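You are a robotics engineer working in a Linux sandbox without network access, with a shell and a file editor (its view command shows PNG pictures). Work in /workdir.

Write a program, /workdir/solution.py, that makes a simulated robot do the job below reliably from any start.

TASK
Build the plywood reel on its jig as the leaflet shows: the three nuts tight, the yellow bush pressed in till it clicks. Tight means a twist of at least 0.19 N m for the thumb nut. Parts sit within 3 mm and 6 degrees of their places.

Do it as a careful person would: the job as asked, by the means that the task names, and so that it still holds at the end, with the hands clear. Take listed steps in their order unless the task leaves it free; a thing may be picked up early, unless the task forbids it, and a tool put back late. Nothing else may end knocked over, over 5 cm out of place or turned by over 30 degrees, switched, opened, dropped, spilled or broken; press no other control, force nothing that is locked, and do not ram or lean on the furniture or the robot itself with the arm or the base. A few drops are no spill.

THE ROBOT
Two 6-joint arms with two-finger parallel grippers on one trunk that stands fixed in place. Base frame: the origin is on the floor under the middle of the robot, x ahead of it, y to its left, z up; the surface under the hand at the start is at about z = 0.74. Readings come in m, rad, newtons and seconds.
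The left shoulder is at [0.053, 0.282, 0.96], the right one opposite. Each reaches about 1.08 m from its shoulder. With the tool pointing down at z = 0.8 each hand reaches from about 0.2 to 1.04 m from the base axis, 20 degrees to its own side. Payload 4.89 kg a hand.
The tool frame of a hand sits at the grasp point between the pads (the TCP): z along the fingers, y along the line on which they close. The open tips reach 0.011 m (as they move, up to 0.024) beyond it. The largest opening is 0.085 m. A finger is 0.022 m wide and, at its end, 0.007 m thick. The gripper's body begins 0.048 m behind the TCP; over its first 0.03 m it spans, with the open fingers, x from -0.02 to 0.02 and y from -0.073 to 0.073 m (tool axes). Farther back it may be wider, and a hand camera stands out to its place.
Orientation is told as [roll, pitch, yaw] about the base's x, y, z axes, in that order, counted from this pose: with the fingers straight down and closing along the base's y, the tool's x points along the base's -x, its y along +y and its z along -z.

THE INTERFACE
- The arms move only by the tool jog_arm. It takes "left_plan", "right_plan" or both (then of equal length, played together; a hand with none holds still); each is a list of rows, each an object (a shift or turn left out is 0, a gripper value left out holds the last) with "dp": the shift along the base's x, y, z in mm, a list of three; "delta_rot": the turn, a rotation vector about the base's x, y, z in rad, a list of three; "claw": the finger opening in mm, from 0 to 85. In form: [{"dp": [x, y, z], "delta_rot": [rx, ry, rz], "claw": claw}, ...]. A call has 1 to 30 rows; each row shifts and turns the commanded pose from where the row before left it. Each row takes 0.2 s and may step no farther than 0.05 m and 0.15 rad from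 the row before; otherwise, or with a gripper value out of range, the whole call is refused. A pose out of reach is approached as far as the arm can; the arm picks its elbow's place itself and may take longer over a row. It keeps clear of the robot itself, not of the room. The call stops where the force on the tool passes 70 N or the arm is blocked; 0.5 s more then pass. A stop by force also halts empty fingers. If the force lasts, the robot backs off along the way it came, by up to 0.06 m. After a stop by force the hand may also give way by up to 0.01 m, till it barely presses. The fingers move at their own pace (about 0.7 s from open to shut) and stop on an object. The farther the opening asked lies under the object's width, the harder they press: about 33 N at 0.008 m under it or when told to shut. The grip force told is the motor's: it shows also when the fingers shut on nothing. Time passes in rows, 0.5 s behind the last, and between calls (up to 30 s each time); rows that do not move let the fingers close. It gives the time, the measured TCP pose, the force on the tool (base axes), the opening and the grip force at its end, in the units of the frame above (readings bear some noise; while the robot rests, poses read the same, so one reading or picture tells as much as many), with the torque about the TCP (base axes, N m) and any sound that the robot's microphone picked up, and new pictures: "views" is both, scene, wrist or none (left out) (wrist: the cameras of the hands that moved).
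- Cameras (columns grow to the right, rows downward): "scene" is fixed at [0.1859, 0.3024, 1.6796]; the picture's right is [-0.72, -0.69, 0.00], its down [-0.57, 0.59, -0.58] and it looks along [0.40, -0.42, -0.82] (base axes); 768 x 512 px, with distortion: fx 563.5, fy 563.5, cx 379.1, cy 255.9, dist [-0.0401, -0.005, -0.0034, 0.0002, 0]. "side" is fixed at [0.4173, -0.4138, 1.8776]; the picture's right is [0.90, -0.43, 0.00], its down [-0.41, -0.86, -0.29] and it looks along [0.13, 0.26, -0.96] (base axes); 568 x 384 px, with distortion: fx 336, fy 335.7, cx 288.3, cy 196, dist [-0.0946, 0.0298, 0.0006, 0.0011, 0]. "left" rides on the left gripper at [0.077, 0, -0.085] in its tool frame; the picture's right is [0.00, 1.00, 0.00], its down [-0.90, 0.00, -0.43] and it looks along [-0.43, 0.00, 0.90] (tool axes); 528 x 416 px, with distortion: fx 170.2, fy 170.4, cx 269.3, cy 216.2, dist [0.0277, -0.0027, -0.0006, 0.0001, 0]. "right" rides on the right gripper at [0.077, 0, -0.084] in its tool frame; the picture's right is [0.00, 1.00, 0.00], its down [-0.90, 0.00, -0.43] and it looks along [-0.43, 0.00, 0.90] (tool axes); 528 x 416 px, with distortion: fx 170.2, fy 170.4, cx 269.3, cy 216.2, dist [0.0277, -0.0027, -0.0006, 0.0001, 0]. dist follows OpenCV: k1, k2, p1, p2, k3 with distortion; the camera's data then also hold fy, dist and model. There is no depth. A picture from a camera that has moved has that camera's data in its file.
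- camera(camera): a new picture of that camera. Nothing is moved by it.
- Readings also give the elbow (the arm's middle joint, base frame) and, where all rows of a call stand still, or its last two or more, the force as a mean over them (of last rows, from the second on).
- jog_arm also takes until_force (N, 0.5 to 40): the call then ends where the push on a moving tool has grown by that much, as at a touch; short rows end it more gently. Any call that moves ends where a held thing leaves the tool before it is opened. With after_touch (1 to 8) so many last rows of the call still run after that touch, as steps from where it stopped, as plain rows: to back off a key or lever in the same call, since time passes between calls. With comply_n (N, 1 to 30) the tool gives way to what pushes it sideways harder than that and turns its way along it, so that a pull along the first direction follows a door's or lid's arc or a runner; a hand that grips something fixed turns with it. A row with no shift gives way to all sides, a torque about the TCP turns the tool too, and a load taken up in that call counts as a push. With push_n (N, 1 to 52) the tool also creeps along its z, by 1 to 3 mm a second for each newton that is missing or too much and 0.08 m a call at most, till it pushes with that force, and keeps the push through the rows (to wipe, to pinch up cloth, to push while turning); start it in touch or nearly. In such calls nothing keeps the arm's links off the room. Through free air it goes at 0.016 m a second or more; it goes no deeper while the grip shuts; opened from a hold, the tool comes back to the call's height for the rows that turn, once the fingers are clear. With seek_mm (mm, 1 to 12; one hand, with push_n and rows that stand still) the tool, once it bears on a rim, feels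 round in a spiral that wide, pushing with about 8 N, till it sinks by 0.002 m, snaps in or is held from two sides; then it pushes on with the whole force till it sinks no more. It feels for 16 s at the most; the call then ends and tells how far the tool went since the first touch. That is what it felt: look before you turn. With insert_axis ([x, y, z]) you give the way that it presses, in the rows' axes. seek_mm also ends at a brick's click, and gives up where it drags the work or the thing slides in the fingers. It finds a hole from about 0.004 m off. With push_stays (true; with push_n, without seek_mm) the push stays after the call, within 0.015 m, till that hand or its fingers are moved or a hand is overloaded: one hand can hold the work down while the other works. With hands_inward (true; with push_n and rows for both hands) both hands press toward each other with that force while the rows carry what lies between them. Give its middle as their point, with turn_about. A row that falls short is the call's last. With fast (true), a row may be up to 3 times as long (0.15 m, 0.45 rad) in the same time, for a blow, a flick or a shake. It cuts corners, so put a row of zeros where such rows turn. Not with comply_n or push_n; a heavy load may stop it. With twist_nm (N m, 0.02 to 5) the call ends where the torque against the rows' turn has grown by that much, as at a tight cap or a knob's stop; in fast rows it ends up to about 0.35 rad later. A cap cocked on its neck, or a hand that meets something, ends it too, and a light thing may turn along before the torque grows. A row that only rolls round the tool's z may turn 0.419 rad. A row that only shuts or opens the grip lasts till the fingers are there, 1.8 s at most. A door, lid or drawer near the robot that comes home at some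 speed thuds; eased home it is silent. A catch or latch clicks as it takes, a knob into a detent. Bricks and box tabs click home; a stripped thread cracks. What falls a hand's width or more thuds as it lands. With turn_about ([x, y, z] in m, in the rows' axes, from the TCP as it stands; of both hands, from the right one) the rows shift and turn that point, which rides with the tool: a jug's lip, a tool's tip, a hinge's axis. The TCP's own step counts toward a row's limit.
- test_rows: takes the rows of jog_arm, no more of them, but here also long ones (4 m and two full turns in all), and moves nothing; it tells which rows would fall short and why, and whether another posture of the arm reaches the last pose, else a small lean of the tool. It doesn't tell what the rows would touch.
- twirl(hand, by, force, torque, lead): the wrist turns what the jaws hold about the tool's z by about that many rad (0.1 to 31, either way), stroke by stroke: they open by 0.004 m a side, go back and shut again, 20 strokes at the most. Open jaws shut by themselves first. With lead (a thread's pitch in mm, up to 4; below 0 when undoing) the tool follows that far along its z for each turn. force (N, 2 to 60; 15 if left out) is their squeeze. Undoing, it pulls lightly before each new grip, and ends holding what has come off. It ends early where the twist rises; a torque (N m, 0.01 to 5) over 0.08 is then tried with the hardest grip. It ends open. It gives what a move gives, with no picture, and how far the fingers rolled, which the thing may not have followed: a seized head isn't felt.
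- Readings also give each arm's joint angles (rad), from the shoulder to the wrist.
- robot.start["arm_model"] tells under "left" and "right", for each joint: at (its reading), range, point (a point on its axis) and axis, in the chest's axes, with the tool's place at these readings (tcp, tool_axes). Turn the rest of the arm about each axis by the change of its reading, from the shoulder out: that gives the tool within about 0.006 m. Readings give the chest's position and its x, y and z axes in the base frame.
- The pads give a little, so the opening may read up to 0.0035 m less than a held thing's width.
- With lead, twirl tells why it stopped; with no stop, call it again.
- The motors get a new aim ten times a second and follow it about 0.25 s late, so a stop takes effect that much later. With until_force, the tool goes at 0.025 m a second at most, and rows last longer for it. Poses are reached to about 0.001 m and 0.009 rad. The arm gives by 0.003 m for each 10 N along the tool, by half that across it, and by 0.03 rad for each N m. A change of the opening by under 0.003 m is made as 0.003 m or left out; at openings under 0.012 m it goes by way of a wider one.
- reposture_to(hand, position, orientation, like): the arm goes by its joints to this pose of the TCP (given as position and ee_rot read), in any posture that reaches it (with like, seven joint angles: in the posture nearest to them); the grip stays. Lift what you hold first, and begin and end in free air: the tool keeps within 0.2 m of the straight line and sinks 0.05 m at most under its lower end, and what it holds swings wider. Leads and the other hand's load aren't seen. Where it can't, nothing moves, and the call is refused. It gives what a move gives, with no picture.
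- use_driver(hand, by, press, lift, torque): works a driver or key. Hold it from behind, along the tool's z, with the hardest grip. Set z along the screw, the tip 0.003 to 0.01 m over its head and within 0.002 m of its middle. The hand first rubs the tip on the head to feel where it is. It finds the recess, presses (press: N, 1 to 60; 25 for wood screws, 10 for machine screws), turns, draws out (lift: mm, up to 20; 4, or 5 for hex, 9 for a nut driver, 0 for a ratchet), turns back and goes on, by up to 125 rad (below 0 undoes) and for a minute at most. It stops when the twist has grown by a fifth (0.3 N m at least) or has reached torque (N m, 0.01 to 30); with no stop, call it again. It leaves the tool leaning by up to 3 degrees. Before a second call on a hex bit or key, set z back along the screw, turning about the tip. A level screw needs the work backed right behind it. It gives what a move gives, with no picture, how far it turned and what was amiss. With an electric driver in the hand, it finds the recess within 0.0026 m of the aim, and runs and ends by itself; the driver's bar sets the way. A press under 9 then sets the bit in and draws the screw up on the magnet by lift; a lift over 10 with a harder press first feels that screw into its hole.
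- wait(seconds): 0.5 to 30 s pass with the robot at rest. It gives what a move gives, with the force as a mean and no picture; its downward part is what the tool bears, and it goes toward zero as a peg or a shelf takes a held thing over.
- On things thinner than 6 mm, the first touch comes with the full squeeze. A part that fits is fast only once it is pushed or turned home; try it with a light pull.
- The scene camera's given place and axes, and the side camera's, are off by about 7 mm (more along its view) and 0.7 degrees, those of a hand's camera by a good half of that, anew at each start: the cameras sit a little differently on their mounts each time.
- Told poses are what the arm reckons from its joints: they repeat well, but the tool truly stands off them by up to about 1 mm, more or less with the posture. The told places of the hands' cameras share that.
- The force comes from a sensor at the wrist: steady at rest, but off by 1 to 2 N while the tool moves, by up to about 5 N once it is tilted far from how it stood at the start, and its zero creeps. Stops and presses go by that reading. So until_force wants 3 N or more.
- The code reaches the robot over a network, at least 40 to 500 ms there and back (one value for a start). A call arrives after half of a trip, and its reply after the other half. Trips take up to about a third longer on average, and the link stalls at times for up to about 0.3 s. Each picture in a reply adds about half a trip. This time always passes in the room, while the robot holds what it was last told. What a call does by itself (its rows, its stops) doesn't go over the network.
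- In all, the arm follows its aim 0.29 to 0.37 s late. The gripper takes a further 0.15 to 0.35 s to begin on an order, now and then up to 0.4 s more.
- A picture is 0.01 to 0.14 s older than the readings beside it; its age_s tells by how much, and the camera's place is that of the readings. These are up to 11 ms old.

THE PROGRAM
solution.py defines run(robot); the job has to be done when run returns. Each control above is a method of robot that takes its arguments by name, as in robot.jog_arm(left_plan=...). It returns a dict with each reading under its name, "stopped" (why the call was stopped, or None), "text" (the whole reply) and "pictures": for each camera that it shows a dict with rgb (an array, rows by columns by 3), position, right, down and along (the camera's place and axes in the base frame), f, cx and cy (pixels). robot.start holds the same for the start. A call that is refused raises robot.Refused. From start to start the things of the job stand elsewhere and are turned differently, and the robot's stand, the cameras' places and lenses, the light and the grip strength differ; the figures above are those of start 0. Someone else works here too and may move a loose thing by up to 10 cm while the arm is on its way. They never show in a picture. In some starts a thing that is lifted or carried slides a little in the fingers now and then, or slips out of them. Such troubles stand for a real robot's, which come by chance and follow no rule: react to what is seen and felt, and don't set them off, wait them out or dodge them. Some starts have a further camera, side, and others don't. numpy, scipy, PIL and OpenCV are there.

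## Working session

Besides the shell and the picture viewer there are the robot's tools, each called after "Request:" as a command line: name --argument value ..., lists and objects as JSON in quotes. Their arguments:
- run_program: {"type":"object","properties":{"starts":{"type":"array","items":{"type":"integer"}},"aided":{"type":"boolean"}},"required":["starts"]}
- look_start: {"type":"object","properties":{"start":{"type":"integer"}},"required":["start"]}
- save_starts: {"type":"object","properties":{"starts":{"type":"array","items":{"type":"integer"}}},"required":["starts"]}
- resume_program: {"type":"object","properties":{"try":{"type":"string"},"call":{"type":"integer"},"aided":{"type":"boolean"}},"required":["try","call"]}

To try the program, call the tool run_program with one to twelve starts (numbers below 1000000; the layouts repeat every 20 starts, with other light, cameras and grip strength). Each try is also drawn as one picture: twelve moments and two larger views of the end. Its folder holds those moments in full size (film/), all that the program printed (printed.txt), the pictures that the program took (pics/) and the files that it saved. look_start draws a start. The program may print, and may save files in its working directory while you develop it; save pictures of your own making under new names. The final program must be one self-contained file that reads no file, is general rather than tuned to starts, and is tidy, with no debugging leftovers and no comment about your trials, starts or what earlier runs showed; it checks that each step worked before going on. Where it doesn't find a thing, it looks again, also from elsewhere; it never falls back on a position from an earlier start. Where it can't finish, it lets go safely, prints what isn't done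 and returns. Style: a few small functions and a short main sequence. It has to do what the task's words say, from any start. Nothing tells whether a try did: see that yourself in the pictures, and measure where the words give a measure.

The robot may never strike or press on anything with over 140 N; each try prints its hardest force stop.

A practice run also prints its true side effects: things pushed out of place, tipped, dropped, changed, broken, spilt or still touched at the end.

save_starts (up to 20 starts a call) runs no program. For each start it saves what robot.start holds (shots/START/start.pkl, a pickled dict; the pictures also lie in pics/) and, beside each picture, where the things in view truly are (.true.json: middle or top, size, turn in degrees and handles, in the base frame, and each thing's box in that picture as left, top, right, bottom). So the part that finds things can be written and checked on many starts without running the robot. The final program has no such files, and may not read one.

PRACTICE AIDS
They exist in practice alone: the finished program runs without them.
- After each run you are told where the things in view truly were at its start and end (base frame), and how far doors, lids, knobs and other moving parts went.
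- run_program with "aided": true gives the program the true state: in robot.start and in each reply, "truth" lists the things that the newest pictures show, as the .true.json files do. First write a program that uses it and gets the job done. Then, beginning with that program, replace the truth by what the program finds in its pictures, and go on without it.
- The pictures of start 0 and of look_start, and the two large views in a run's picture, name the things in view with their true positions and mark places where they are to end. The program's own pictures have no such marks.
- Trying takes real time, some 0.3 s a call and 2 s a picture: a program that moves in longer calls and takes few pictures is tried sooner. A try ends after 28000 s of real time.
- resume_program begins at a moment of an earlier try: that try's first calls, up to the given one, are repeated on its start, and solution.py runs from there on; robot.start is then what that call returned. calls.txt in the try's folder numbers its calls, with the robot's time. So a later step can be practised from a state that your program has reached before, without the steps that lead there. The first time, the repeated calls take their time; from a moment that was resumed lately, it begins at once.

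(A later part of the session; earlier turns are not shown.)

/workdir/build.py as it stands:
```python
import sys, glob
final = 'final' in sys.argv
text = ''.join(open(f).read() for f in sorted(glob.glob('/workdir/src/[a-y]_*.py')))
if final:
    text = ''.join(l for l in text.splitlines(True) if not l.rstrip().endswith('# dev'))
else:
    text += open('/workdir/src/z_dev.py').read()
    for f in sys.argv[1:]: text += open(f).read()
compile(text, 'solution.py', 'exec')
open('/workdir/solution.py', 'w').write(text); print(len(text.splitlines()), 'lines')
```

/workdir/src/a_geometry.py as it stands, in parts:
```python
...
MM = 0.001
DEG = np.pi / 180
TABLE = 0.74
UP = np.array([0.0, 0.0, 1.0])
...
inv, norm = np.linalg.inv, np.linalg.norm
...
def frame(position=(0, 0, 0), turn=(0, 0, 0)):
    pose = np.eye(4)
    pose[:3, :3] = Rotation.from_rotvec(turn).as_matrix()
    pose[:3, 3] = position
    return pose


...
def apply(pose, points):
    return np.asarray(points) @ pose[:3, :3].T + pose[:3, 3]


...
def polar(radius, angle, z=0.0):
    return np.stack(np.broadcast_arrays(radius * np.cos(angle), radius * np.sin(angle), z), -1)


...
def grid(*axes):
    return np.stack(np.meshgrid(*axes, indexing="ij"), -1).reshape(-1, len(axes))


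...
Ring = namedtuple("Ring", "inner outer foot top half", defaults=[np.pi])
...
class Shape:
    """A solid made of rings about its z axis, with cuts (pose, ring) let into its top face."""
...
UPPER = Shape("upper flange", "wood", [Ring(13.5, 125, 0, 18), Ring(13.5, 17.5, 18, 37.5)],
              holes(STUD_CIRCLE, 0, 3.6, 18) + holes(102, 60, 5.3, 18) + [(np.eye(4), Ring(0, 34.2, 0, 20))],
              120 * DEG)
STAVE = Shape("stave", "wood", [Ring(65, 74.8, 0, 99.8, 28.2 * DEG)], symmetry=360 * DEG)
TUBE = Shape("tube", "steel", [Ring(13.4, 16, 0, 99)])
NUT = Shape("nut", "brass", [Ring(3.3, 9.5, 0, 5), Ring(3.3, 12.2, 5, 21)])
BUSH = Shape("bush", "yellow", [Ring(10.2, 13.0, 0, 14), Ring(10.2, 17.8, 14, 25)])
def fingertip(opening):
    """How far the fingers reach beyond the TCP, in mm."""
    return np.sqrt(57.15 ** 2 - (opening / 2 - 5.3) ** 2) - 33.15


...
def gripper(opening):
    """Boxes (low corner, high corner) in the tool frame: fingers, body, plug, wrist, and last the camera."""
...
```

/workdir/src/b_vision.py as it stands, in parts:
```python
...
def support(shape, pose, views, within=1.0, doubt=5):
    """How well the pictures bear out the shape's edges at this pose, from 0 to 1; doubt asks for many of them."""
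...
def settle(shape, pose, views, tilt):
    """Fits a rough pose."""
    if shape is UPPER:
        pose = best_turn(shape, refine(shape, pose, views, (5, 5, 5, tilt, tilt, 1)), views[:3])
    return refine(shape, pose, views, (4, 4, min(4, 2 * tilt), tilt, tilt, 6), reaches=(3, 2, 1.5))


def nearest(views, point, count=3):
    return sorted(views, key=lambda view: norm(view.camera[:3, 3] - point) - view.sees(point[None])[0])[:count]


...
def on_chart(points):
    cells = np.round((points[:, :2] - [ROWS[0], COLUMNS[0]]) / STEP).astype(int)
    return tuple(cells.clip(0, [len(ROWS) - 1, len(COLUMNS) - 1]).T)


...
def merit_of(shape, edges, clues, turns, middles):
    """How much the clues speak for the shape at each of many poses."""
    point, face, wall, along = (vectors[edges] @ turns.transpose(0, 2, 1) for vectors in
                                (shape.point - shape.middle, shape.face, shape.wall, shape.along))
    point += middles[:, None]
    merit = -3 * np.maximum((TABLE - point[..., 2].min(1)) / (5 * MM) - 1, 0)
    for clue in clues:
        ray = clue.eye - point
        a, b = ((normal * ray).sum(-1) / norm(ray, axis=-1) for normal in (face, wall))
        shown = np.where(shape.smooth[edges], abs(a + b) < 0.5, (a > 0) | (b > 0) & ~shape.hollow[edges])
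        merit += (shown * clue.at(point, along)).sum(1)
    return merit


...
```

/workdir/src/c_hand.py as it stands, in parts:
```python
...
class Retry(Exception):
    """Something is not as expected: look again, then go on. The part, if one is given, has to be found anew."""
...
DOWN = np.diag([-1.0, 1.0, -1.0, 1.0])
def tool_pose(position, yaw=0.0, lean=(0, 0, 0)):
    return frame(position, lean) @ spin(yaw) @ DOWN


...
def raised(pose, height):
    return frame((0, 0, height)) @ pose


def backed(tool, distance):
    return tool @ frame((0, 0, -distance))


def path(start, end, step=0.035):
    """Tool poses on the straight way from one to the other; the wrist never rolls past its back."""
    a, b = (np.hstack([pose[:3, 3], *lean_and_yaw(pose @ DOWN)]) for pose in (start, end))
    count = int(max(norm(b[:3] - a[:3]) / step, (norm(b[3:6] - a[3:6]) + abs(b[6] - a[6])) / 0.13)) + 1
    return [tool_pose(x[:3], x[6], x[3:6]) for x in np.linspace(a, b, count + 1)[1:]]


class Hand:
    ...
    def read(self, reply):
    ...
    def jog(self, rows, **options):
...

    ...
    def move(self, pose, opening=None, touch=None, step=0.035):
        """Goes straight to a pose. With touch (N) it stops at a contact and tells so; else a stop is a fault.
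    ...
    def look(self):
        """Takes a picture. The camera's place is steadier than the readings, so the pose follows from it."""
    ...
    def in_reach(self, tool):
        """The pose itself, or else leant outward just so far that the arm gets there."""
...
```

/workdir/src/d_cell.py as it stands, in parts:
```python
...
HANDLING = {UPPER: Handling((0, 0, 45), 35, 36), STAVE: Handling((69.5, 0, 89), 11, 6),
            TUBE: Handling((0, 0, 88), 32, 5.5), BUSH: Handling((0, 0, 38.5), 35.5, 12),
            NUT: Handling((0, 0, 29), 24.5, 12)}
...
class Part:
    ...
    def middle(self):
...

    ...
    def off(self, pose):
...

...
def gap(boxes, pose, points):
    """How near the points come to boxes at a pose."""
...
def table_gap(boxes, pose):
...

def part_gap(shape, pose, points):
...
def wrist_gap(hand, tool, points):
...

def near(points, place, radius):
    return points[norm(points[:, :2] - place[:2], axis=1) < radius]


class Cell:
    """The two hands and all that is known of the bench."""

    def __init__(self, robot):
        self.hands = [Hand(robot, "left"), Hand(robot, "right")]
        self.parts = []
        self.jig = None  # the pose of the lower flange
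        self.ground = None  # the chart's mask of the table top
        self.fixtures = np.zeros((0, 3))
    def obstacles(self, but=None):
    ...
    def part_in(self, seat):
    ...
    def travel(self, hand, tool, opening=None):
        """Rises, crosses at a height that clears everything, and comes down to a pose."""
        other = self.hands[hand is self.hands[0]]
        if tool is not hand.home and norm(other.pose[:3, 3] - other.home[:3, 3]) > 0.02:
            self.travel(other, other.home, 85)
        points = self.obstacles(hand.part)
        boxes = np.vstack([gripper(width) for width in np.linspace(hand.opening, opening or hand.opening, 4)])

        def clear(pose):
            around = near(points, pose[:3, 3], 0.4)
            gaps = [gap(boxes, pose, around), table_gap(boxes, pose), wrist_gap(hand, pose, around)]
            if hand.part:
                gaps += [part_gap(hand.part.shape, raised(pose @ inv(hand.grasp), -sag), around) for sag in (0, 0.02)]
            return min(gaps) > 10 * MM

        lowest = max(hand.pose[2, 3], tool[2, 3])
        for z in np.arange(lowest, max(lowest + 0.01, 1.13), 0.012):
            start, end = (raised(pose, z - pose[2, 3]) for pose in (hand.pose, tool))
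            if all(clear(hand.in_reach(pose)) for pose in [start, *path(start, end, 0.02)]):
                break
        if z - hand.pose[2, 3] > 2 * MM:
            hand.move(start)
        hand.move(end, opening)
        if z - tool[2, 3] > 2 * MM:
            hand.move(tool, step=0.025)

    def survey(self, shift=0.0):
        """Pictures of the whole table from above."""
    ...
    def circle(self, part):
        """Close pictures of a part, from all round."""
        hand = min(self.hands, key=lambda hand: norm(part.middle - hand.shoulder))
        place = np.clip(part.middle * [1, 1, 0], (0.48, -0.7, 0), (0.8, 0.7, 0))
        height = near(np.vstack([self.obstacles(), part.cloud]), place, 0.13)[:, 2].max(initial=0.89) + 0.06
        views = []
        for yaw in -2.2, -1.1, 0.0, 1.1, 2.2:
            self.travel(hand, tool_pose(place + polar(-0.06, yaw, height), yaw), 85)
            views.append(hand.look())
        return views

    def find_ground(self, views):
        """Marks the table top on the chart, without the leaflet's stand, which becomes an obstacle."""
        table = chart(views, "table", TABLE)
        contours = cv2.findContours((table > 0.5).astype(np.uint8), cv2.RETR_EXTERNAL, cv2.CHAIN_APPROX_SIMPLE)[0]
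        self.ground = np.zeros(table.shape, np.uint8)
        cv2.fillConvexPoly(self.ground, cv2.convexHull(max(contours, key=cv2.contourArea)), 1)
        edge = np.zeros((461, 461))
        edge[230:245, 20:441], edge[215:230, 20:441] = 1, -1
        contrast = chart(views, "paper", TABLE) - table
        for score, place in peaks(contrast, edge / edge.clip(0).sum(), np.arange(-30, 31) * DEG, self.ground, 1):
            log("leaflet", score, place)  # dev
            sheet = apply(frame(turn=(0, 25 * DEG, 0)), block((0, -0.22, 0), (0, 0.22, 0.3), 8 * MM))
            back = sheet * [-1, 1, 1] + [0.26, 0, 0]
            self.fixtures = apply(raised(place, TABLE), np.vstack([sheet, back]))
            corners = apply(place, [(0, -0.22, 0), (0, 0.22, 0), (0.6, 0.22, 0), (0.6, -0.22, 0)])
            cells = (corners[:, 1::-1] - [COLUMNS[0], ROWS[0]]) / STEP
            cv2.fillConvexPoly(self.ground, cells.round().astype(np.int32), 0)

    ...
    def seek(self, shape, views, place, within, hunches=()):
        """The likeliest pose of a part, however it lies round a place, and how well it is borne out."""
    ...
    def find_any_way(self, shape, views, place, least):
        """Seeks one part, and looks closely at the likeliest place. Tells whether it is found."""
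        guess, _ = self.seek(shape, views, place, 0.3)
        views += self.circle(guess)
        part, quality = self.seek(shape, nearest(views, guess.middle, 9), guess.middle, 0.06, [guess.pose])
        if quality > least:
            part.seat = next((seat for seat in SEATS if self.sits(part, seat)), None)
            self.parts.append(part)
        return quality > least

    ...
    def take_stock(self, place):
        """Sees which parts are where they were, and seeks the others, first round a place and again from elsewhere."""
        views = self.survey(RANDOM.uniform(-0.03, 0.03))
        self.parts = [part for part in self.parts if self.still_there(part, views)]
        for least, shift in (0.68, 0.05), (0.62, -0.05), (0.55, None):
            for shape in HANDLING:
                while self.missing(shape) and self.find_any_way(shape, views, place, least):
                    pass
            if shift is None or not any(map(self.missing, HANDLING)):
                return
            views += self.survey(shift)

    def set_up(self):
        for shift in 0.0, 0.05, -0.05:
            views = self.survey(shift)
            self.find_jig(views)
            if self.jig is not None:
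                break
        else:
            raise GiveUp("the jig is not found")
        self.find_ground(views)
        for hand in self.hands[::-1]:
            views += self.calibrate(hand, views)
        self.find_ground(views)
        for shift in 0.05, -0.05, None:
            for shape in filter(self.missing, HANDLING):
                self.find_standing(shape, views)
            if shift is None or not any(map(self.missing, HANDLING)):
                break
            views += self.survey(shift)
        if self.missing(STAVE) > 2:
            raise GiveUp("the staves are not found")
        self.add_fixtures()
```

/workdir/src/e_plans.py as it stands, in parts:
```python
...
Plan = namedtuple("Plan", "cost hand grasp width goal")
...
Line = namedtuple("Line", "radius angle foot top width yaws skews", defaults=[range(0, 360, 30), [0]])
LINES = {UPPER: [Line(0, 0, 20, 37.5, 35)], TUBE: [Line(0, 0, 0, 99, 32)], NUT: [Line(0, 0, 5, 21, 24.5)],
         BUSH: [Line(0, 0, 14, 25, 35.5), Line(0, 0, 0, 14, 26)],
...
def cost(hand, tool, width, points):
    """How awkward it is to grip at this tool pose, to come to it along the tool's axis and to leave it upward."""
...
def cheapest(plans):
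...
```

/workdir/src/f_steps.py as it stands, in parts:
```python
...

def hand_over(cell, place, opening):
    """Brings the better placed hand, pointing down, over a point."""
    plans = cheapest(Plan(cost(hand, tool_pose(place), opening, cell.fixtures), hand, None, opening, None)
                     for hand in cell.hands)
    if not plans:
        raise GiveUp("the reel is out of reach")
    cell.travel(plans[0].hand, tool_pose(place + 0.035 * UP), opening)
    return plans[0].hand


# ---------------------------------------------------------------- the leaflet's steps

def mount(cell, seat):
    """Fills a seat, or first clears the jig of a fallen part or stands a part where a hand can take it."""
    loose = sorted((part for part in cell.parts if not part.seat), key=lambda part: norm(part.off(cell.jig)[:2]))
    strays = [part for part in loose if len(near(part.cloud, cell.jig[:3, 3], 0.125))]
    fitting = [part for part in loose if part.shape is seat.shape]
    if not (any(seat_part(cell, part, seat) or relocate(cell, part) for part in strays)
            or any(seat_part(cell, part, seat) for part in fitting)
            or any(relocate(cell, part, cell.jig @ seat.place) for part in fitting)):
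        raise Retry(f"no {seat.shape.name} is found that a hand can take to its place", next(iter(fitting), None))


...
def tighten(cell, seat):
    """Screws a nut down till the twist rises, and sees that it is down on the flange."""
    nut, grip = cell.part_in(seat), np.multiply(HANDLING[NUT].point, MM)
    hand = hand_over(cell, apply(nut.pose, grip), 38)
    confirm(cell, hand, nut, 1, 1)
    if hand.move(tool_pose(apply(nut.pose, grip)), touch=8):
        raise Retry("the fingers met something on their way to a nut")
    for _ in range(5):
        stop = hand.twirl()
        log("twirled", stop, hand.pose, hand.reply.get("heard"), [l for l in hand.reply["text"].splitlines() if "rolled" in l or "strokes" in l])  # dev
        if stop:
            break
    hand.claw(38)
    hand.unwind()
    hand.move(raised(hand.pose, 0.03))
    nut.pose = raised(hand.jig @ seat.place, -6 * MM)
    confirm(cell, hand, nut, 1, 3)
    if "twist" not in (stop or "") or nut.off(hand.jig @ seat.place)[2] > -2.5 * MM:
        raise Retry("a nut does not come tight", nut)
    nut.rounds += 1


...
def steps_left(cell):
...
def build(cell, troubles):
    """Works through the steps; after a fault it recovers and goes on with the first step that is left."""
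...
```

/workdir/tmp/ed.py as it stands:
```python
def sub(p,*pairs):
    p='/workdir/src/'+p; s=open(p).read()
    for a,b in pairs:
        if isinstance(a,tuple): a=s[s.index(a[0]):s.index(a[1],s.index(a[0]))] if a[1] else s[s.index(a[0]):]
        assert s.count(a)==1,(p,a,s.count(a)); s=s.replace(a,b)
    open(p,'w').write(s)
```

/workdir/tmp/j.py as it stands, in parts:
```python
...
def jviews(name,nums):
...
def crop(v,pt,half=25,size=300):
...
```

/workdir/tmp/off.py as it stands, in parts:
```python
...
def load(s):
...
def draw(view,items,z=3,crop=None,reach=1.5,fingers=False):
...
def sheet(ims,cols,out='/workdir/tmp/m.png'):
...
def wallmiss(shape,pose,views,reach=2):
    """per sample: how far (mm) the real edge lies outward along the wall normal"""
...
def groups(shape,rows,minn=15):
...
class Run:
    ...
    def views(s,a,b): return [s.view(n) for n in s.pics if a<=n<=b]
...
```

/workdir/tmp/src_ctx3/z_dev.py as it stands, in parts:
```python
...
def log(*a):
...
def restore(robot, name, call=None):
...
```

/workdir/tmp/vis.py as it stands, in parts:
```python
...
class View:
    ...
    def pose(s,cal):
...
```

View /workdir/tmp/m.png

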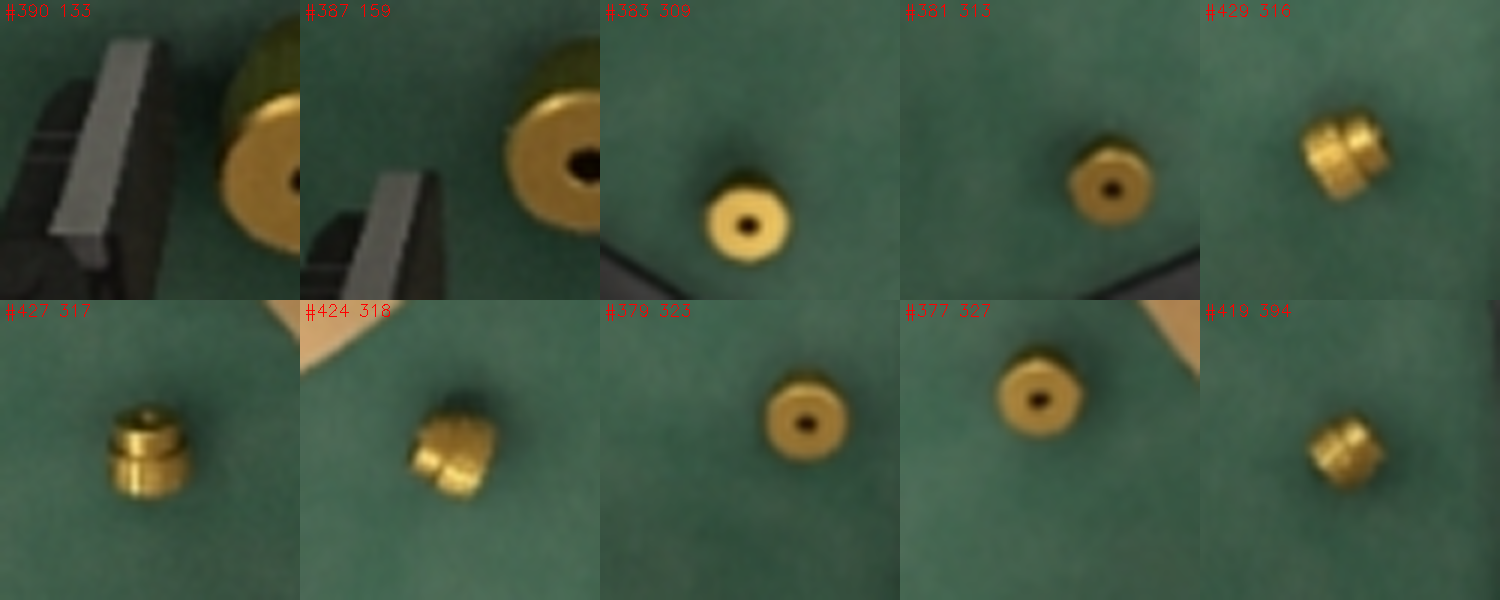

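```bash
cd /workdir; cat > tmp/x1.py <<'E'
exec(open('/workdir/tmp/j.py').read())
V=jviews('018_start121',range(395,500))
pt=np.array([.541,-.249,.753])
V=nearest(V,pt,10)
sheet([crop(v,pt,14) for v in V],5)
E
python3 tmp/x1.py; python3 tmp/ds.py list 2>&1 | grep -B3 -i "nut" | cut -c1-200 | tail -40
```

```text
      barrel stave (np.float64(0.776), np.float64(0.221), np.float64(0.756)) {'yaw': 90.0, 'tilt': 90, 'foot_top_z': [0.732, 0.78]}
      barrel stave (np.float64(0.598), np.float64(0.18), np.float64(0.763)) {'yaw': -69.0, 'tilt': 107, 'foot_top_z': [0.738, 0.787]}
      barrel stave (np.float64(0.763), np.float64(0.297), np.float64(0.795)) {'yaw': -1.0, 'tilt': 22, 'foot_top_z': [0.744, 0.846]}
82 2 nut 270 307 [ 0.68 -0.04  0.86]
      barrel stave (np.float64(0.776), np.float64(0.221), np.float64(0.756)) {'yaw': 90.0, 'tilt': 90, 'foot_top_z': [0.732, 0.78]}
      barrel stave (np.float64(0.597), np.float64(0.18), np.float64(0.763)) {'yaw': -62.0, 'tilt': 107, 'foot_top_z': [0.737, 0.788]}
      barrel stave (np.float64(0.763), np.float64(0.297), np.float64(0.795)) {'yaw': -1.0, 'tilt': 22, 'foot_top_z': [0.744, 0.846]}
      thumb nut (np.float64(0.696), np.float64(-0.007), np.float64(0.878)) {'yaw': 18.0, 'tilt': 0, 'foot_top_z': [0.868, 0.889]}
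82 3 nut 321 356 [0.58 0.01 0.86]
      barrel stave (np.float64(0.776), np.float64(0.221), np.float64(0.756)) {'yaw': 90.0, 'tilt': 90, 'foot_top_z': [0.732, 0.78]}
      barrel stave (np.float64(0.597), np.float64(0.18), np.float64(0.763)) {'yaw': -62.0, 'tilt': 107, 'foot_top_z': [0.737, 0.788]}
      barrel stave (np.float64(0.763), np.float64(0.297), np.float64(0.795)) {'yaw': -1.0, 'tilt': 22, 'foot_top_z': [0.744, 0.846]}
      thumb nut (np.float64(0.597), np.float64(0.031), np.float64(0.878)) {'yaw': -113.0, 'tilt': 0, 'foot_top_z': [0.868, 0.889]}
      thumb nut (np.float64(0.696), np.float64(-0.007), np.float64(0.878)) {'yaw': 18.0, 'tilt': 0, 'foot_top_z': [0.868, 0.889]}
82 4 nut 368 405 [ 0.6  -0.15  0.86]
      barrel stave (np.float64(0.776), np.float64(0.221), np.float64(0.756)) {'yaw': 90.0, 'tilt': 90, 'foot_top_z': [0.732, 0.78]}
      barrel stave (np.float64(0.597), np.float64(0.18), np.float64(0.763)) {'yaw': -62.0, 'tilt': 107, 'foot_top_z': [0.737, 0.788]}
      barrel stave (np.float64(0.763), np.float64(0.297), np.float64(0.795)) {'yaw': -1.0, 'tilt': 22, 'foot_top_z': [0.744, 0.846]}
      thumb nut (np.float64(0.597), np.float64(0.031), np.float64(0.878)) {'yaw': -113.0, 'tilt': 0, 'foot_top_z': [0.868, 0.889]}
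      thumb nut (np.float64(1.001), np.float64(-0.503), np.float64(0.753)) {'yaw': -50.0, 'tilt': 90, 'foot_top_z': [0.736, 0.769]}
      thumb nut (np.float64(0.696), np.float64(-0.007), np.float64(0.878)) {'yaw': 18.0, 'tilt': 0, 'foot_top_z': [0.868, 0.889]}
--
      barrel stave (np.float64(0.776), np.float64(0.221), np.float64(0.756)) {'yaw': 90.0, 'tilt': 90, 'foot_top_z': [0.732, 0.78]}
      barrel stave (np.float64(0.597), np.float64(0.18), np.float64(0.763)) {'yaw': -62.0, 'tilt': 107, 'foot_top_z': [0.737, 0.788]}
      barrel stave (np.float64(0.763), np.float64(0.297), np.float64(0.795)) {'yaw': -1.0, 'tilt': 22, 'foot_top_z': [0.744, 0.846]}
      thumb nut (np.float64(0.597), np.float64(0.031), np.float64(0.878)) {'yaw': -113.0, 'tilt': 0, 'foot_top_z': [0.868, 0.889]}
      thumb nut (np.float64(1.001), np.float64(-0.503), np.float64(0.753)) {'yaw': -50.0, 'tilt': 90, 'foot_top_z': [0.736, 0.769]}
      thumb nut (np.float64(0.696), np.float64(-0.007), np.float64(0.878)) {'yaw': 18.0, 'tilt': 0, 'foot_top_z': [0.868, 0.889]}
--
      barrel stave (np.float64(0.784), np.float64(-0.128), np.float64(0.771)) {'yaw': -78.0, 'tilt': 90, 'foot_top_z': [0.758, 0.784]}
      arbor tube (np.float64(0.691), np.float64(-0.191), np.float64(0.778)) {'yaw': -163.0, 'tilt': 90, 'foot_top_z': [0.755, 0.8]}
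      upper reel flange (np.float64(0.707), np.float64(-0.268), np.float64(0.829)) {'yaw': 168.0, 'tilt': 39, 'foot_top_z': [0.706, 0.951]}
      thumb nut (np.float64(0.666), np.float64(-0.357), np.float64(0.753)) {'yaw': -126.0, 'tilt': 90, 'foot_top_z': [0.735, 0.77]}
87 7 nut 435 472 [ 0.61 -0.36  0.86]
87 8 nut 483 520 [ 0.57 -0.44  0.86]
```

View /workdir/tmp/m.png

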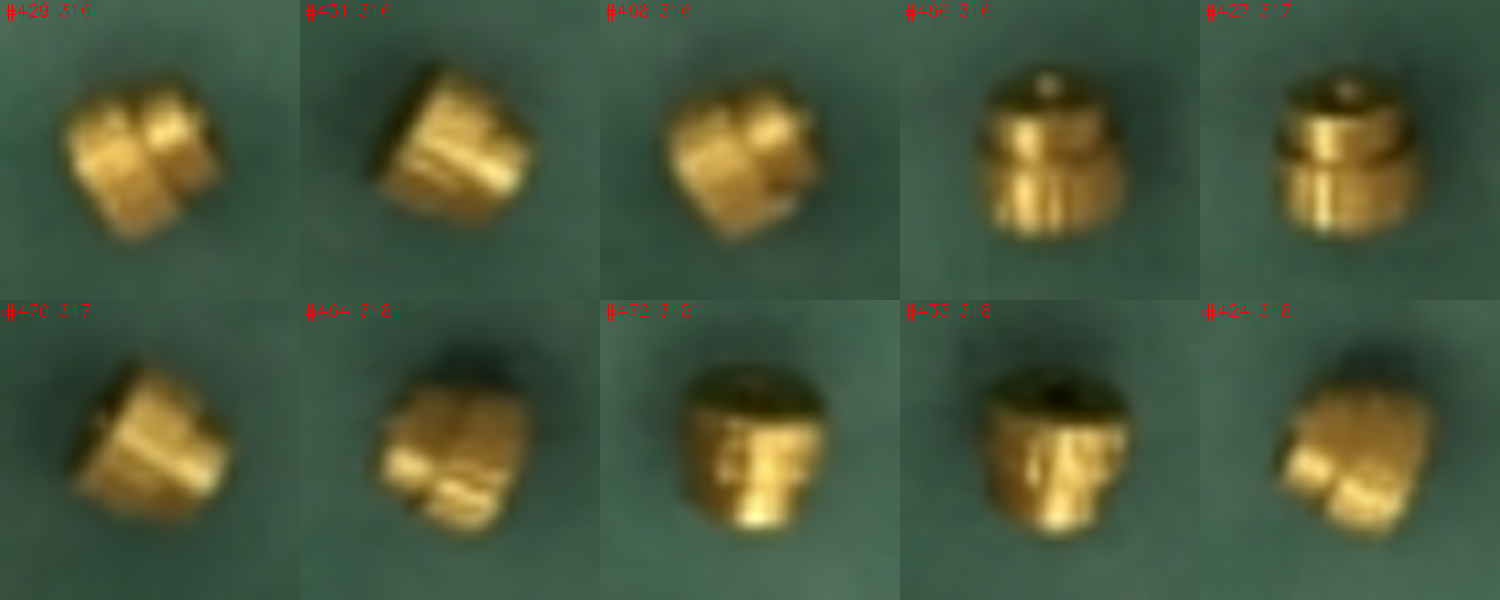

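```bash
cd /workdir; cat > tmp/x2.py <<'E'
exec(open('/workdir/tmp/j.py').read())
V=jviews('018_start121',range(395,500))
pt=np.array([.541,-.249,.753])
V=nearest(V,pt,10)
def nut(rf,zf,rh=12.2,h=21): return Shape("nut","brass",[Ring(3.3,rf,0,zf),Ring(3.3,rh,zf,h)])
N=nut(10,8)
res=[]
for yaw in range(0,360,15):
    p=frame(pt,(0,0,yaw*DEG))@frame(turn=(0,np.pi/2,0))@frame(-N.middle)
    p=settle(N,settle(N,p,V,8),V,8); res.append((support(N,p,V),yaw,p))
res.sort(key=lambda r:-r[0])
for q,y,p in res[:6]: print('%.2f'%q,y,apply(p,N.middle)*1000,p[:3,2])
p0=res[0][2]
for rf in (8.5,9,9.5,10,10.5,11):
    row=[]
    for zf in (5,6,7,8,9,10,11):
        N=nut(rf,zf); p=settle(N,p0,V,4); row.append(support(N,p,V,0.6))
    print(rf,np.round(row,3))
N=nut(10,8); p=settle(N,p0,V,4)
groups(N,wallmiss(N,p,V),5)
sheet([draw(v,[(N,p)],8,300) for v in V],5)
E
python3 tmp/x2.py
```

```text
0.62 300 [ 541.14 -249.45  751.49] [ 0.49 -0.87  0.03]
0.62 285 [ 541.74 -249.66  750.65] [ 0.45 -0.89  0.1 ]
0.62 315 [ 541.04 -249.22  751.32] [ 0.51 -0.86  0.01]
0.61 270 [ 542.43 -249.72  750.6 ] [ 0.4  -0.91  0.13]
0.60 330 [ 540.54 -249.89  751.8 ] [ 0.59 -0.81  0.05]
0.57 135 [ 542.7  -249.43  752.05] [-0.5   0.84 -0.21]
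8.5 [0.43 0.43 0.41 0.45 0.48 0.49 0.48]
9 [0.44 0.45 0.45 0.45 0.48 0.51 0.49]
9.5 [0.46 0.46 0.46 0.45 0.49 0.51 0.49]
10 [0.47 0.47 0.46 0.46 0.5  0.52 0.49]
10.5 [0.46 0.46 0.46 0.45 0.48 0.51 0.49]
11 [0.45 0.46 0.46 0.45 0.48 0.51 0.48]
    ('arc', np.float64(3.3), np.float64(0.0)) 28 dr(med) 1.23 dr,dz [0.42 0.82]
    ('arc', np.float64(3.3), np.float64(21.0)) 16 dr(med) -3.83 dr,dz [-0.29  0.31]
    ('arc', np.float64(10.0), np.float64(0.0)) 54 dr(med) 0.15 dr,dz [ 0.13 -0.23]
    ('arc', np.float64(12.2), np.float64(8.0)) 59 dr(med) -1.28 dr,dz [-0.75 -0.04]
    ('arc', np.float64(12.2), np.float64(21.0)) 67 dr(med) -0.59 dr,dz [-0.37 -1.04]
    ('sm', np.float64(10.0), 0) 58 dr(med) -1.52 dr,dz [-1.29  0.  ]
    ('sm', np.float64(12.2), 0) 90 dr(med) -0.65 dr,dz [-0.36  0.  ]
```

View /workdir/tmp/m.png

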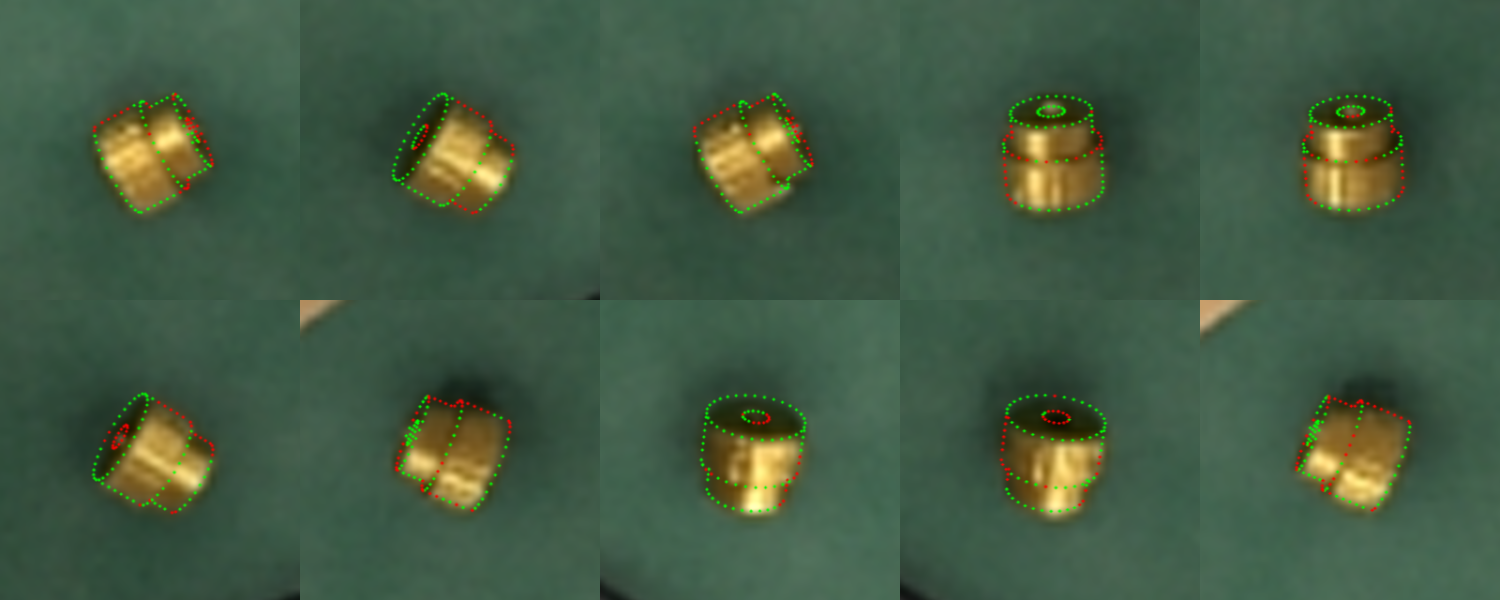

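```bash
cd /workdir; grep -n -E "RETRY|best fit|plan_move" runs/018_start118/log.txt | head -20 | cut -c1-200; cat > tmp/x1.py <<'E'
exec(open('/workdir/tmp/j.py').read())
R=Run('018_start118')
V=R.views(225,272)
pt=np.array([.805,.231,.751])
V=nearest(V,pt,6)
sheet([crop(v,pt,90,400) for v in V],3)
for t in R.calls[267][2]['truth']: print(t['name'],t['centre'],t.get('yaw'),t.get('tilt'),t.get('size'))
E
python3 tmp/x1.py
```

```text
86:#211 t472 RETRY the stave slipped out of the fingers
98:#237 t521 best fit stave [0.805 0.231 0.751] 90.11 0.75 0.90
99:#250 t580 best fit stave [0.804 0.231 0.751] 90.24 0.73 0.87
111:#268 t640 plan_move stave [0.804 0.231 0.751] 0 0
112:#268 t640 RETRY no stave is found that a hand can take to its place
124:#293 t694 best fit stave [0.805 0.231 0.752] 90.03 0.73 0.88
125:#306 t746 best fit stave [0.804 0.231 0.751] 89.98 0.73 0.87
127:#306 t746 plan_move stave [0.804 0.231 0.751] 0 0
128:#306 t746 RETRY no stave is found that a hand can take to its place
140:#331 t815 best fit stave [0.805 0.231 0.751] 89.86 0.74 0.90
141:#344 t874 best fit stave [0.804 0.231 0.751] 89.94 0.73 0.87
143:#344 t874 plan_move stave [0.804 0.231 0.751] 0 0
144:#344 t874 RETRY no stave is found that a hand can take to its place
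156:#369 t949 best fit stave [0.805 0.231 0.752] 89.99 0.73 0.89
157:#382 t1008 best fit stave [0.804 0.231 0.751] 90.16 0.73 0.87
159:#382 t1008 plan_move stave [0.804 0.231 0.751] 0 0
160:#382 t1008 RETRY no stave is found that a hand can take to its place
barrel stave [0.676, 0.066, 0.806] 89.0 0 [0.018, 0.071, 0.1]
barrel stave [0.733, 0.032, 0.806] 30.0 0 [0.018, 0.071, 0.1]
barrel stave [0.805, 0.231, 0.751] 180.0 90 [0.018, 0.071, 0.1]
barrel stave [0.675, -0.066, 0.806] -90.0 0 [0.018, 0.071, 0.1]
barrel stave [0.617, -0.033, 0.806] -150.0 0 [0.018, 0.071, 0.1]
barrel stave [0.732, -0.034, 0.806] -31.0 0 [0.018, 0.071, 0.1]
arbor tube [0.675, 0.0, 0.806] 43.0 0 [0.032, 0.032, 0.099]
upper reel flange [0.719, -0.434, 0.759] 12.0 0 [0.248, 0.248, 0.038]
thumb nut [0.645, -0.182, 0.75] 3.0 0 [0.025, 0.025, 0.021]
thumb nut [0.617, -0.25, 0.75] -158.0 0 [0.025, 0.025, 0.021]
thumb nut [0.502, 0.051, 0.75] -99.0 0 [0.025, 0.025, 0.021]
arbor bush [0.599, 0.168, 0.752] -25.0 0 [0.036, 0.036, 0.025]
lower reel flange [0.675, -0.001, 0.818] -90.0 0 [0.248, 0.248, 0.136]
leaflet [0.993, -0.077, 0.873] -88.0 0 [0.42, 0.193, 0.265]
```

View /workdir/tmp/m.png

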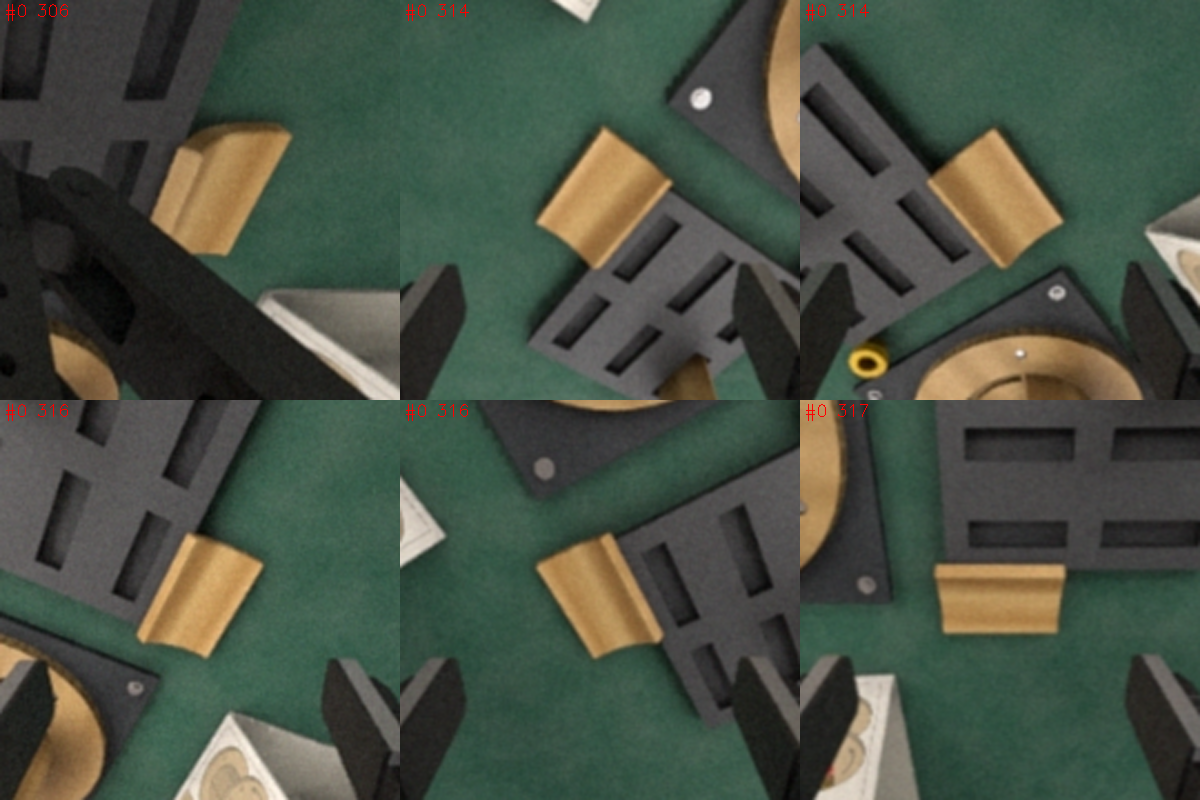

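```bash
cd /workdir; cp -r src tmp/src_ctx6; cat > tmp/x3.py <<'E'
exec(open('tmp/ed.py').read())
sub('a_geometry.py',('Ring(3.3, 9.5, 0, 5), Ring(3.3, 12.2, 5, 21)','Ring(3.3, 9.8, 0, 9.5), Ring(3.3, 12.2, 9.5, 21)'))
sub('e_plans.py',('NUT: [Line(0, 0, 5, 21, 24.5)]','NUT: [Line(0, 0, 9.5, 21, 24.5)]'))
sub('b_vision.py',('''    """How much the clues speak for the shape at each of many poses."""
''','''    """How much the clues speak for the shape at each of many poses."""
    if len(turns) > 2000:
        batches = zip(np.array_split(turns, 10), np.array_split(middles, 10))
        return np.concatenate([merit_of(shape, edges, clues, *batch) for batch in batches])
'''))
sub('d_cell.py',
('''def near(points, place, radius):
    return points[norm(points[:, :2] - place[:2], axis=1) < radius]
''','''def near(points, place, radius):
    return points[norm(points[:, :2] - place[:2], axis=1) < radius]


def clearance(hand, tool, boxes, points):
    """The least gap that the hand, its wrist and its load keep at a pose; the load may sag in the fingers."""
    tool, around = hand.in_reach(tool), near(points, tool[:3, 3], 0.4)
    gaps = [gap(boxes, tool, around), table_gap(boxes, tool), wrist_gap(hand, tool, around)]
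    if hand.part:
        gaps += [part_gap(hand.part.shape, raised(tool @ inv(hand.grasp), -sag), around) for sag in (0, 0.02)]
    return min(gaps)
'''),
(('''
        def clear(pose):''','''        lowest = max(hand.pose'''),''),
('''all(clear(hand.in_reach(pose)) for pose in [start, *path(start, end, 0.02)]):''','''all(clearance(hand, pose, boxes, points) > 10 * MM for pose in [start, *path(start, end, 0.02)]):'''),
(('''        """Close pictures of a part, from all round."""''','''    def find_ground'''),'''        """Pictures of a part from all round, each from as low as the known and the lost parts allow."""
        hand = min(self.hands, key=lambda hand: norm(part.middle - hand.shoulder))
        x, y, _ = part.middle - hand.shoulder
        place = hand.shoulder * [1, 1, 0] + polar(np.clip(np.hypot(x, y), 0.45, 0.8), np.arctan2(y, x))
        points = np.vstack([self.obstacles(), part.cloud])
        floor = TABLE + min(0.16, max(norm(shape.box[1] - shape.box[0]) for shape in filter(self.missing, HANDLING)))
        views = []
        for yaw in np.clip(np.arctan2(y, x) + 1.1 * np.arange(-2, 3), -2.6, 2.6):
            tool = tool_pose(place + polar(-0.04, yaw), yaw)
            blocked = (z for z in np.arange(1.06, floor, -0.01)
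                       if clearance(hand, raised(tool, z), gripper(85), points) < 15 * MM)
            self.travel(hand, raised(tool, next(blocked, floor) + 0.04), 85)
            views.append(hand.look())
        return views

'''),
('''        part, quality = self.seek(shape, nearest(views, guess.middle, 9), guess.middle, 0.06, [guess.pose])
''','''        turns = [(0, 0, 0), *polar(np.pi / 2, np.arange(6) * 30 * DEG)] if shape in (NUT, BUSH) else []
        hunches = [guess.pose] + [frame(guess.middle, turn) @ frame(-shape.middle) for turn in turns]
        part, quality = self.seek(shape, nearest(views, guess.middle, 9), guess.middle, 0.06, hunches)
'''),
('''                return
            views += self.survey(shift)

    def set_up''','''                return
            views = self.survey(shift)

    def set_up'''))
sub('f_steps.py',
('''def hand_over(cell, place, opening):''','''def drag(cell, part):
    """Draws a part that no grip can get at toward free room, under the shut fingertips."""
    points = cell.obstacles(part)
    top = near(part.cloud, part.middle, 0.017)[:, 2].max()
    hand = hand_over(cell, part.middle * [1, 1, 0] + (top + fingertip(2) * MM) * UP, 2, points)
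    around = KDTree(points)
    way = max(polar(0.05, np.arange(12) * 30 * DEG), key=lambda way: (
        cell.ground[on_chart(part.cloud + 2 * way)].all(), around.query(part.cloud + way)[0].min()))
    log("drag", part.shape.name, hand.side, hand.pose @ DOWN, way)  # dev
    if hand.move(raised(hand.pose, -0.045), touch=5):
        hand.jog([{}] * 3 + [{"dp": (way / 12 / MM).tolist()}] * 12, push_n=8)
        log("dragged", hand.pose @ DOWN, hand.reply["stopped"], hand.force)  # dev
    hand.jog([{"dp": [0, 0, 30]}])


def hand_over(cell, place, opening):'''))
E
python3 tmp/x3.py; grep -n "hand_over" src/*.py
```

```text
src/f_steps.py:150:    hand = hand_over(cell, part.middle * [1, 1, 0] + (top + fingertip(2) * MM) * UP, 2, points)
src/f_steps.py:161:def hand_over(cell, place, opening):
src/f_steps.py:193:    hand = hand_over(cell, apply(nut.pose, grip), 38)
src/f_steps.py:216:    hand = hand_over(cell, tool[:3, 3], 18)
```

```bash
cd /workdir; cat > tmp/x3.py <<'E'
exec(open('tmp/ed.py').read())
sub('f_steps.py',
(('''def drag(cell, part):''','''

# ---------------------------------------------------------------- the leaflet's steps'''),'''def hand_over(cell, tools, opening, points):
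    """Brings a hand over the most convenient of some tool poses, and gives that hand."""
    plans = cheapest(Plan(cost(hand, tool, opening, points), hand, None, opening, tool)
                     for hand in cell.hands for tool in tools)
    if not plans:
        raise Retry("the work is out of reach")
    cell.travel(plans[0].hand, raised(plans[0].goal, 0.035), opening)
    return plans[0].hand


def drag(cell, part):
    """Draws a part that no grip can get at toward free room, under the shut fingertips."""
    points = cell.obstacles(part)
    top = [*part.middle[:2], near(part.cloud, part.middle, 0.017)[:, 2].max()]
    tools = [backed(tool_pose(top, yaw * DEG, (0, lean * DEG, 0)), fingertip(2) * MM)
             for yaw, lean in grid(range(-90, 91, 30), (0, -15, -30))]
    hand, around = hand_over(cell, tools, 2, points), KDTree(points)

    def merit(way):
        room = min(around.query(part.cloud + way)[0].min(), 0.04)
        return cell.ground[on_chart(part.cloud + way)].mean() + room - 0.1 * norm(part.off(cell.jig) + way)

    way = max(polar(0.05, np.arange(12) * 30 * DEG), key=merit)
    log("drag", part.shape.name, hand.side, hand.pose @ DOWN, way)  # dev
    if hand.move(raised(hand.pose, -0.045), touch=5):
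        hand.jog([{}] * 3 + [{"dp": (way / 12 / MM).tolist()}] * 12, push_n=8)
        log("dragged", hand.pose @ DOWN, hand.reply["stopped"], hand.force)  # dev
    hand.jog([{"dp": [0, 0, 30]}])
'''),
('''        raise Retry(f"no {seat.shape.name} is found that a hand can take to its place", next(iter(fitting), None))
''','''        stuck = min(strays + fitting, key=lambda part: part.pose[2, 2], default=None)
        if stuck:
            drag(cell, stuck)
        raise Retry(f"no {seat.shape.name} is found that a hand can take to its place", stuck)
'''),
('''    nut, grip = cell.part_in(seat), np.multiply(HANDLING[NUT].point, MM)
    hand = hand_over(cell, apply(nut.pose, grip), 38)
''','''    nut, grip = cell.part_in(seat), (0, 0, 32 * MM)
    hand = hand_over(cell, [tool_pose(apply(nut.pose, grip))], 38, cell.fixtures)
'''),
('''hand_over(cell, tool[:3, 3], 18)''','''hand_over(cell, [tool], 18, cell.fixtures)'''))
E
python3 tmp/x3.py; cat > tmp/t_res.py <<'E'


def _dev(robot):
    import json
    name, call, lost = json.load(open("/workdir/tmp/resume.json"))
    cell = restore(robot, name, call)
    for p in cell.parts:
        if p.seat and p.shape is STAVE and any(q.shape is UPPER and q.seat for q in cell.parts): p.rounds = 1
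    troubles = (Retry, robot.Refused)
    for h in cell.hands: h.part = None
    if lost:
        cell.take_stock(np.array(lost))
    try:
        build(cell, troubles)
    except GiveUp as r:
        print("Stopped:", r)
    print([f"{step.__name__} {seat.name}" for step, seat in steps_left(cell)])
E
grep -n -E "RETRY|best fit|plan_move" runs/017_start101/log.txt | head -12 | cut -c1-200; sed -n '99,112p' runs/018_start118/log.txt | cut -c1-160
```

```text
110:#229 t568 RETRY the upper flange slipped out of the fingers
122:#256 t622 best fit upper flange [0.618 -0.345 0.758] 0.12 0.79 0.88
123:#267 t677 best fit upper flange [0.618 -0.345 0.759] 0.03 0.81 0.91
159:#328 t822 plan_move nut [0.743 -0.100 0.749] 25 41
172:#350 t894 RETRY the nut slipped out of the fingers
177:#378 t948 best fit nut [0.473 0.188 0.767] 129.57 0.39 0.57
178:#391 t998 best fit nut [0.472 0.187 0.768] 122.05 0.43 0.59
180:#391 t998 plan_move nut [0.472 0.187 0.768] 0 0
181:#391 t998 RETRY no nut is found that a hand can take to its place
188:#416 t1076 plan_move nut [0.472 0.187 0.768] 0 0
189:#416 t1076 RETRY no nut is found that a hand can take to its place
196:#443 t1139 plan_move nut [0.472 0.187 0.768] 0 0
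#250 t580 best fit stave [0.804 0.231 0.751] 90.24 0.73 0.87
#250 t580 STEP mount stave 5
#250 t580 pick left stave 4.08 11 <624.5 344.4 829.8|0.1 0.0 -90.3> <674.8 69.3 845.0|0.0 -0.0 -0.1>
#253 t612 confirm stave <1.7 -1.5 1.3|-0.0 -0.0 0.5> 0.75
#256 t617 confirm stave <0.2 0.6 1.3|-0.0 0.0 -0.0> 0.72
#257 t619 gripped stave left 11.30 <-0.5 -0.1 0.7|-0.2 0.1 -0.1>
#261 t629 in hand stave <0.7 0.6 -0.4|-0.1 0.5 -1.5> 0.54 0.45 [0.0 -1.5]
#261 t629 base <-0.1 -0.0 -0.0|0.0 -0.0 -0.0> 0.44
#264 t634 align [0.3 0.3]
#265 t636 lowered False -1.01 (-0.60 0.30 -0.80)
#268 t640 confirm stave <-0.0 0.4 0.3|-0.0 0.1 -0.5> 0.65
#268 t640 STEP mount stave 6
#268 t640 plan_move stave [0.804 0.231 0.751] 0 0
#268 t640 RETRY no stave is found that a hand can take to its place
```

```bash
cd /workdir; python3 - <<'E'
s=open('tmp/t_res.py').read()
s=s.replace('''name, call, lost = json.load(open("/workdir/tmp/resume.json"))''','''_, name, call, lost = min(json.load(open("/workdir/tmp/resume.json")), key=lambda r: abs(r[0] - robot.start["time"]))''')
open('tmp/t_res.py','w').write(s)
E
echo '[[640,"018_start118",268,null],[948,"017_start101",378,[0.55,0.0,0.9]]]' > tmp/resume.json; python3 build.py tmp/t_res.py; sed -n '376,379p' runs/017_start101/calls.txt; sed -n '173,177p' runs/017_start101/log.txt | cut -c1-150
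```

```text
1487 lines
376 944.4 s jog_arm
377 947.1 s jog_arm
378 948.3 s jog_arm
379 969.2 s jog_arm
#378 t948 still there bush [0.468 0.190 0.752] [-0.313 -0.116 0.164] 0.90
#378 t948 still there nut [0.547 -0.002 0.884] [-0.097 0.147 0.945] 0.77
#378 t948 still there nut [0.630 -0.051 0.882] [0.8 -0.3 -1.5] 0.79
#378 t948 still there upper flange [0.575 -0.051 0.869] [0.053 -0.332 0.473] 0.82
#378 t948 best fit nut [0.473 0.188 0.767] 129.57 0.39 0.57
```

Request:
resume_program --try "018_start118" --call 268 --aided true

```text
start 118: the program ran to its end; ended at 1087 s after 134 calls; force stops 0; side effects: none; picture: runs/019_start118/film.png
truly, at the start (base frame, m): barrel stave middle [0.623, 0.345, 0.796], turned 0.0 degrees; barrel stave middle [0.623, 0.245, 0.796], turned 0.0 degrees; barrel stave middle [0.685, 0.345, 0.796], turned 0.0 degrees; barrel stave middle [0.685, 0.245, 0.796], turned 0.0 degrees; barrel stave middle [0.747, 0.345, 0.796], turned 0.0 degrees; barrel stave middle [0.747, 0.245, 0.796], turned 0.0 degrees; arbor tube middle [0.537, 0.338, 0.79], turned 42.0 degrees; upper reel flange middle [0.719, -0.434, 0.759], turned 12.0 degrees; thumb nut middle [0.645, -0.182, 0.75], turned 3.0 degrees; thumb nut middle [0.617, -0.25, 0.75], turned -158.0 degrees; thumb nut middle [0.502, 0.051, 0.75], turned -99.0 degrees; arbor bush middle [0.599, 0.168, 0.752], turned -25.0 degrees; lower reel flange middle [0.675, 0.0, 0.818], turned -90.0 degrees; leaflet middle [0.993, -0.077, 0.873], turned -88.0 degrees
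truly, at the end (base frame, m): barrel stave middle [0.676, 0.066, 0.806], turned 89.0 degrees; barrel stave middle [0.733, 0.032, 0.806], turned 30.0 degrees; barrel stave middle [0.812, 0.231, 0.749], turned 0.0 degrees; barrel stave middle [0.675, -0.066, 0.806], turned -90.0 degrees; barrel stave middle [0.617, -0.033, 0.806], turned -150.0 degrees; barrel stave middle [0.732, -0.034, 0.806], turned -31.0 degrees; arbor tube middle [0.675, 0.0, 0.806], turned 43.0 degrees; upper reel flange middle [0.719, -0.434, 0.759], turned 12.0 degrees; thumb nut middle [0.645, -0.182, 0.75], turned 3.0 degrees; thumb nut middle [0.617, -0.25, 0.75], turned -158.0 degrees; thumb nut middle [0.502, 0.051, 0.75], turned -99.0 degrees; arbor bush middle [0.599, 0.168, 0.752], turned -25.0 degrees; lower reel flange middle [0.675, -0.001, 0.818], turned -90.0 degrees; leaflet middle [0.993, -0.077, 0.873], turned -88.0 degrees
RETRY 5 no stave is found that a hand can take to its place
RETRY 48 no stave is found that a hand can take to its place
RETRY 91 no stave is found that a hand can take to its place
RETRY 134 no stave is found that a hand can take to its place
Stopped: no stave is found that a hand can take to its place
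['mount stave 6', 'inspect stave 6', 'mount upper flange', 'mount nut 1', 'mount nut 2', 'mount nut 3', 'tighten nut 1', 'tighten nut 2', 'tighten nut 3', 'tighten nut 1', 'tighten nut 2', 'tighten nut 3', 'mount bush', 'press bush']
retries 4 real 408 s
```

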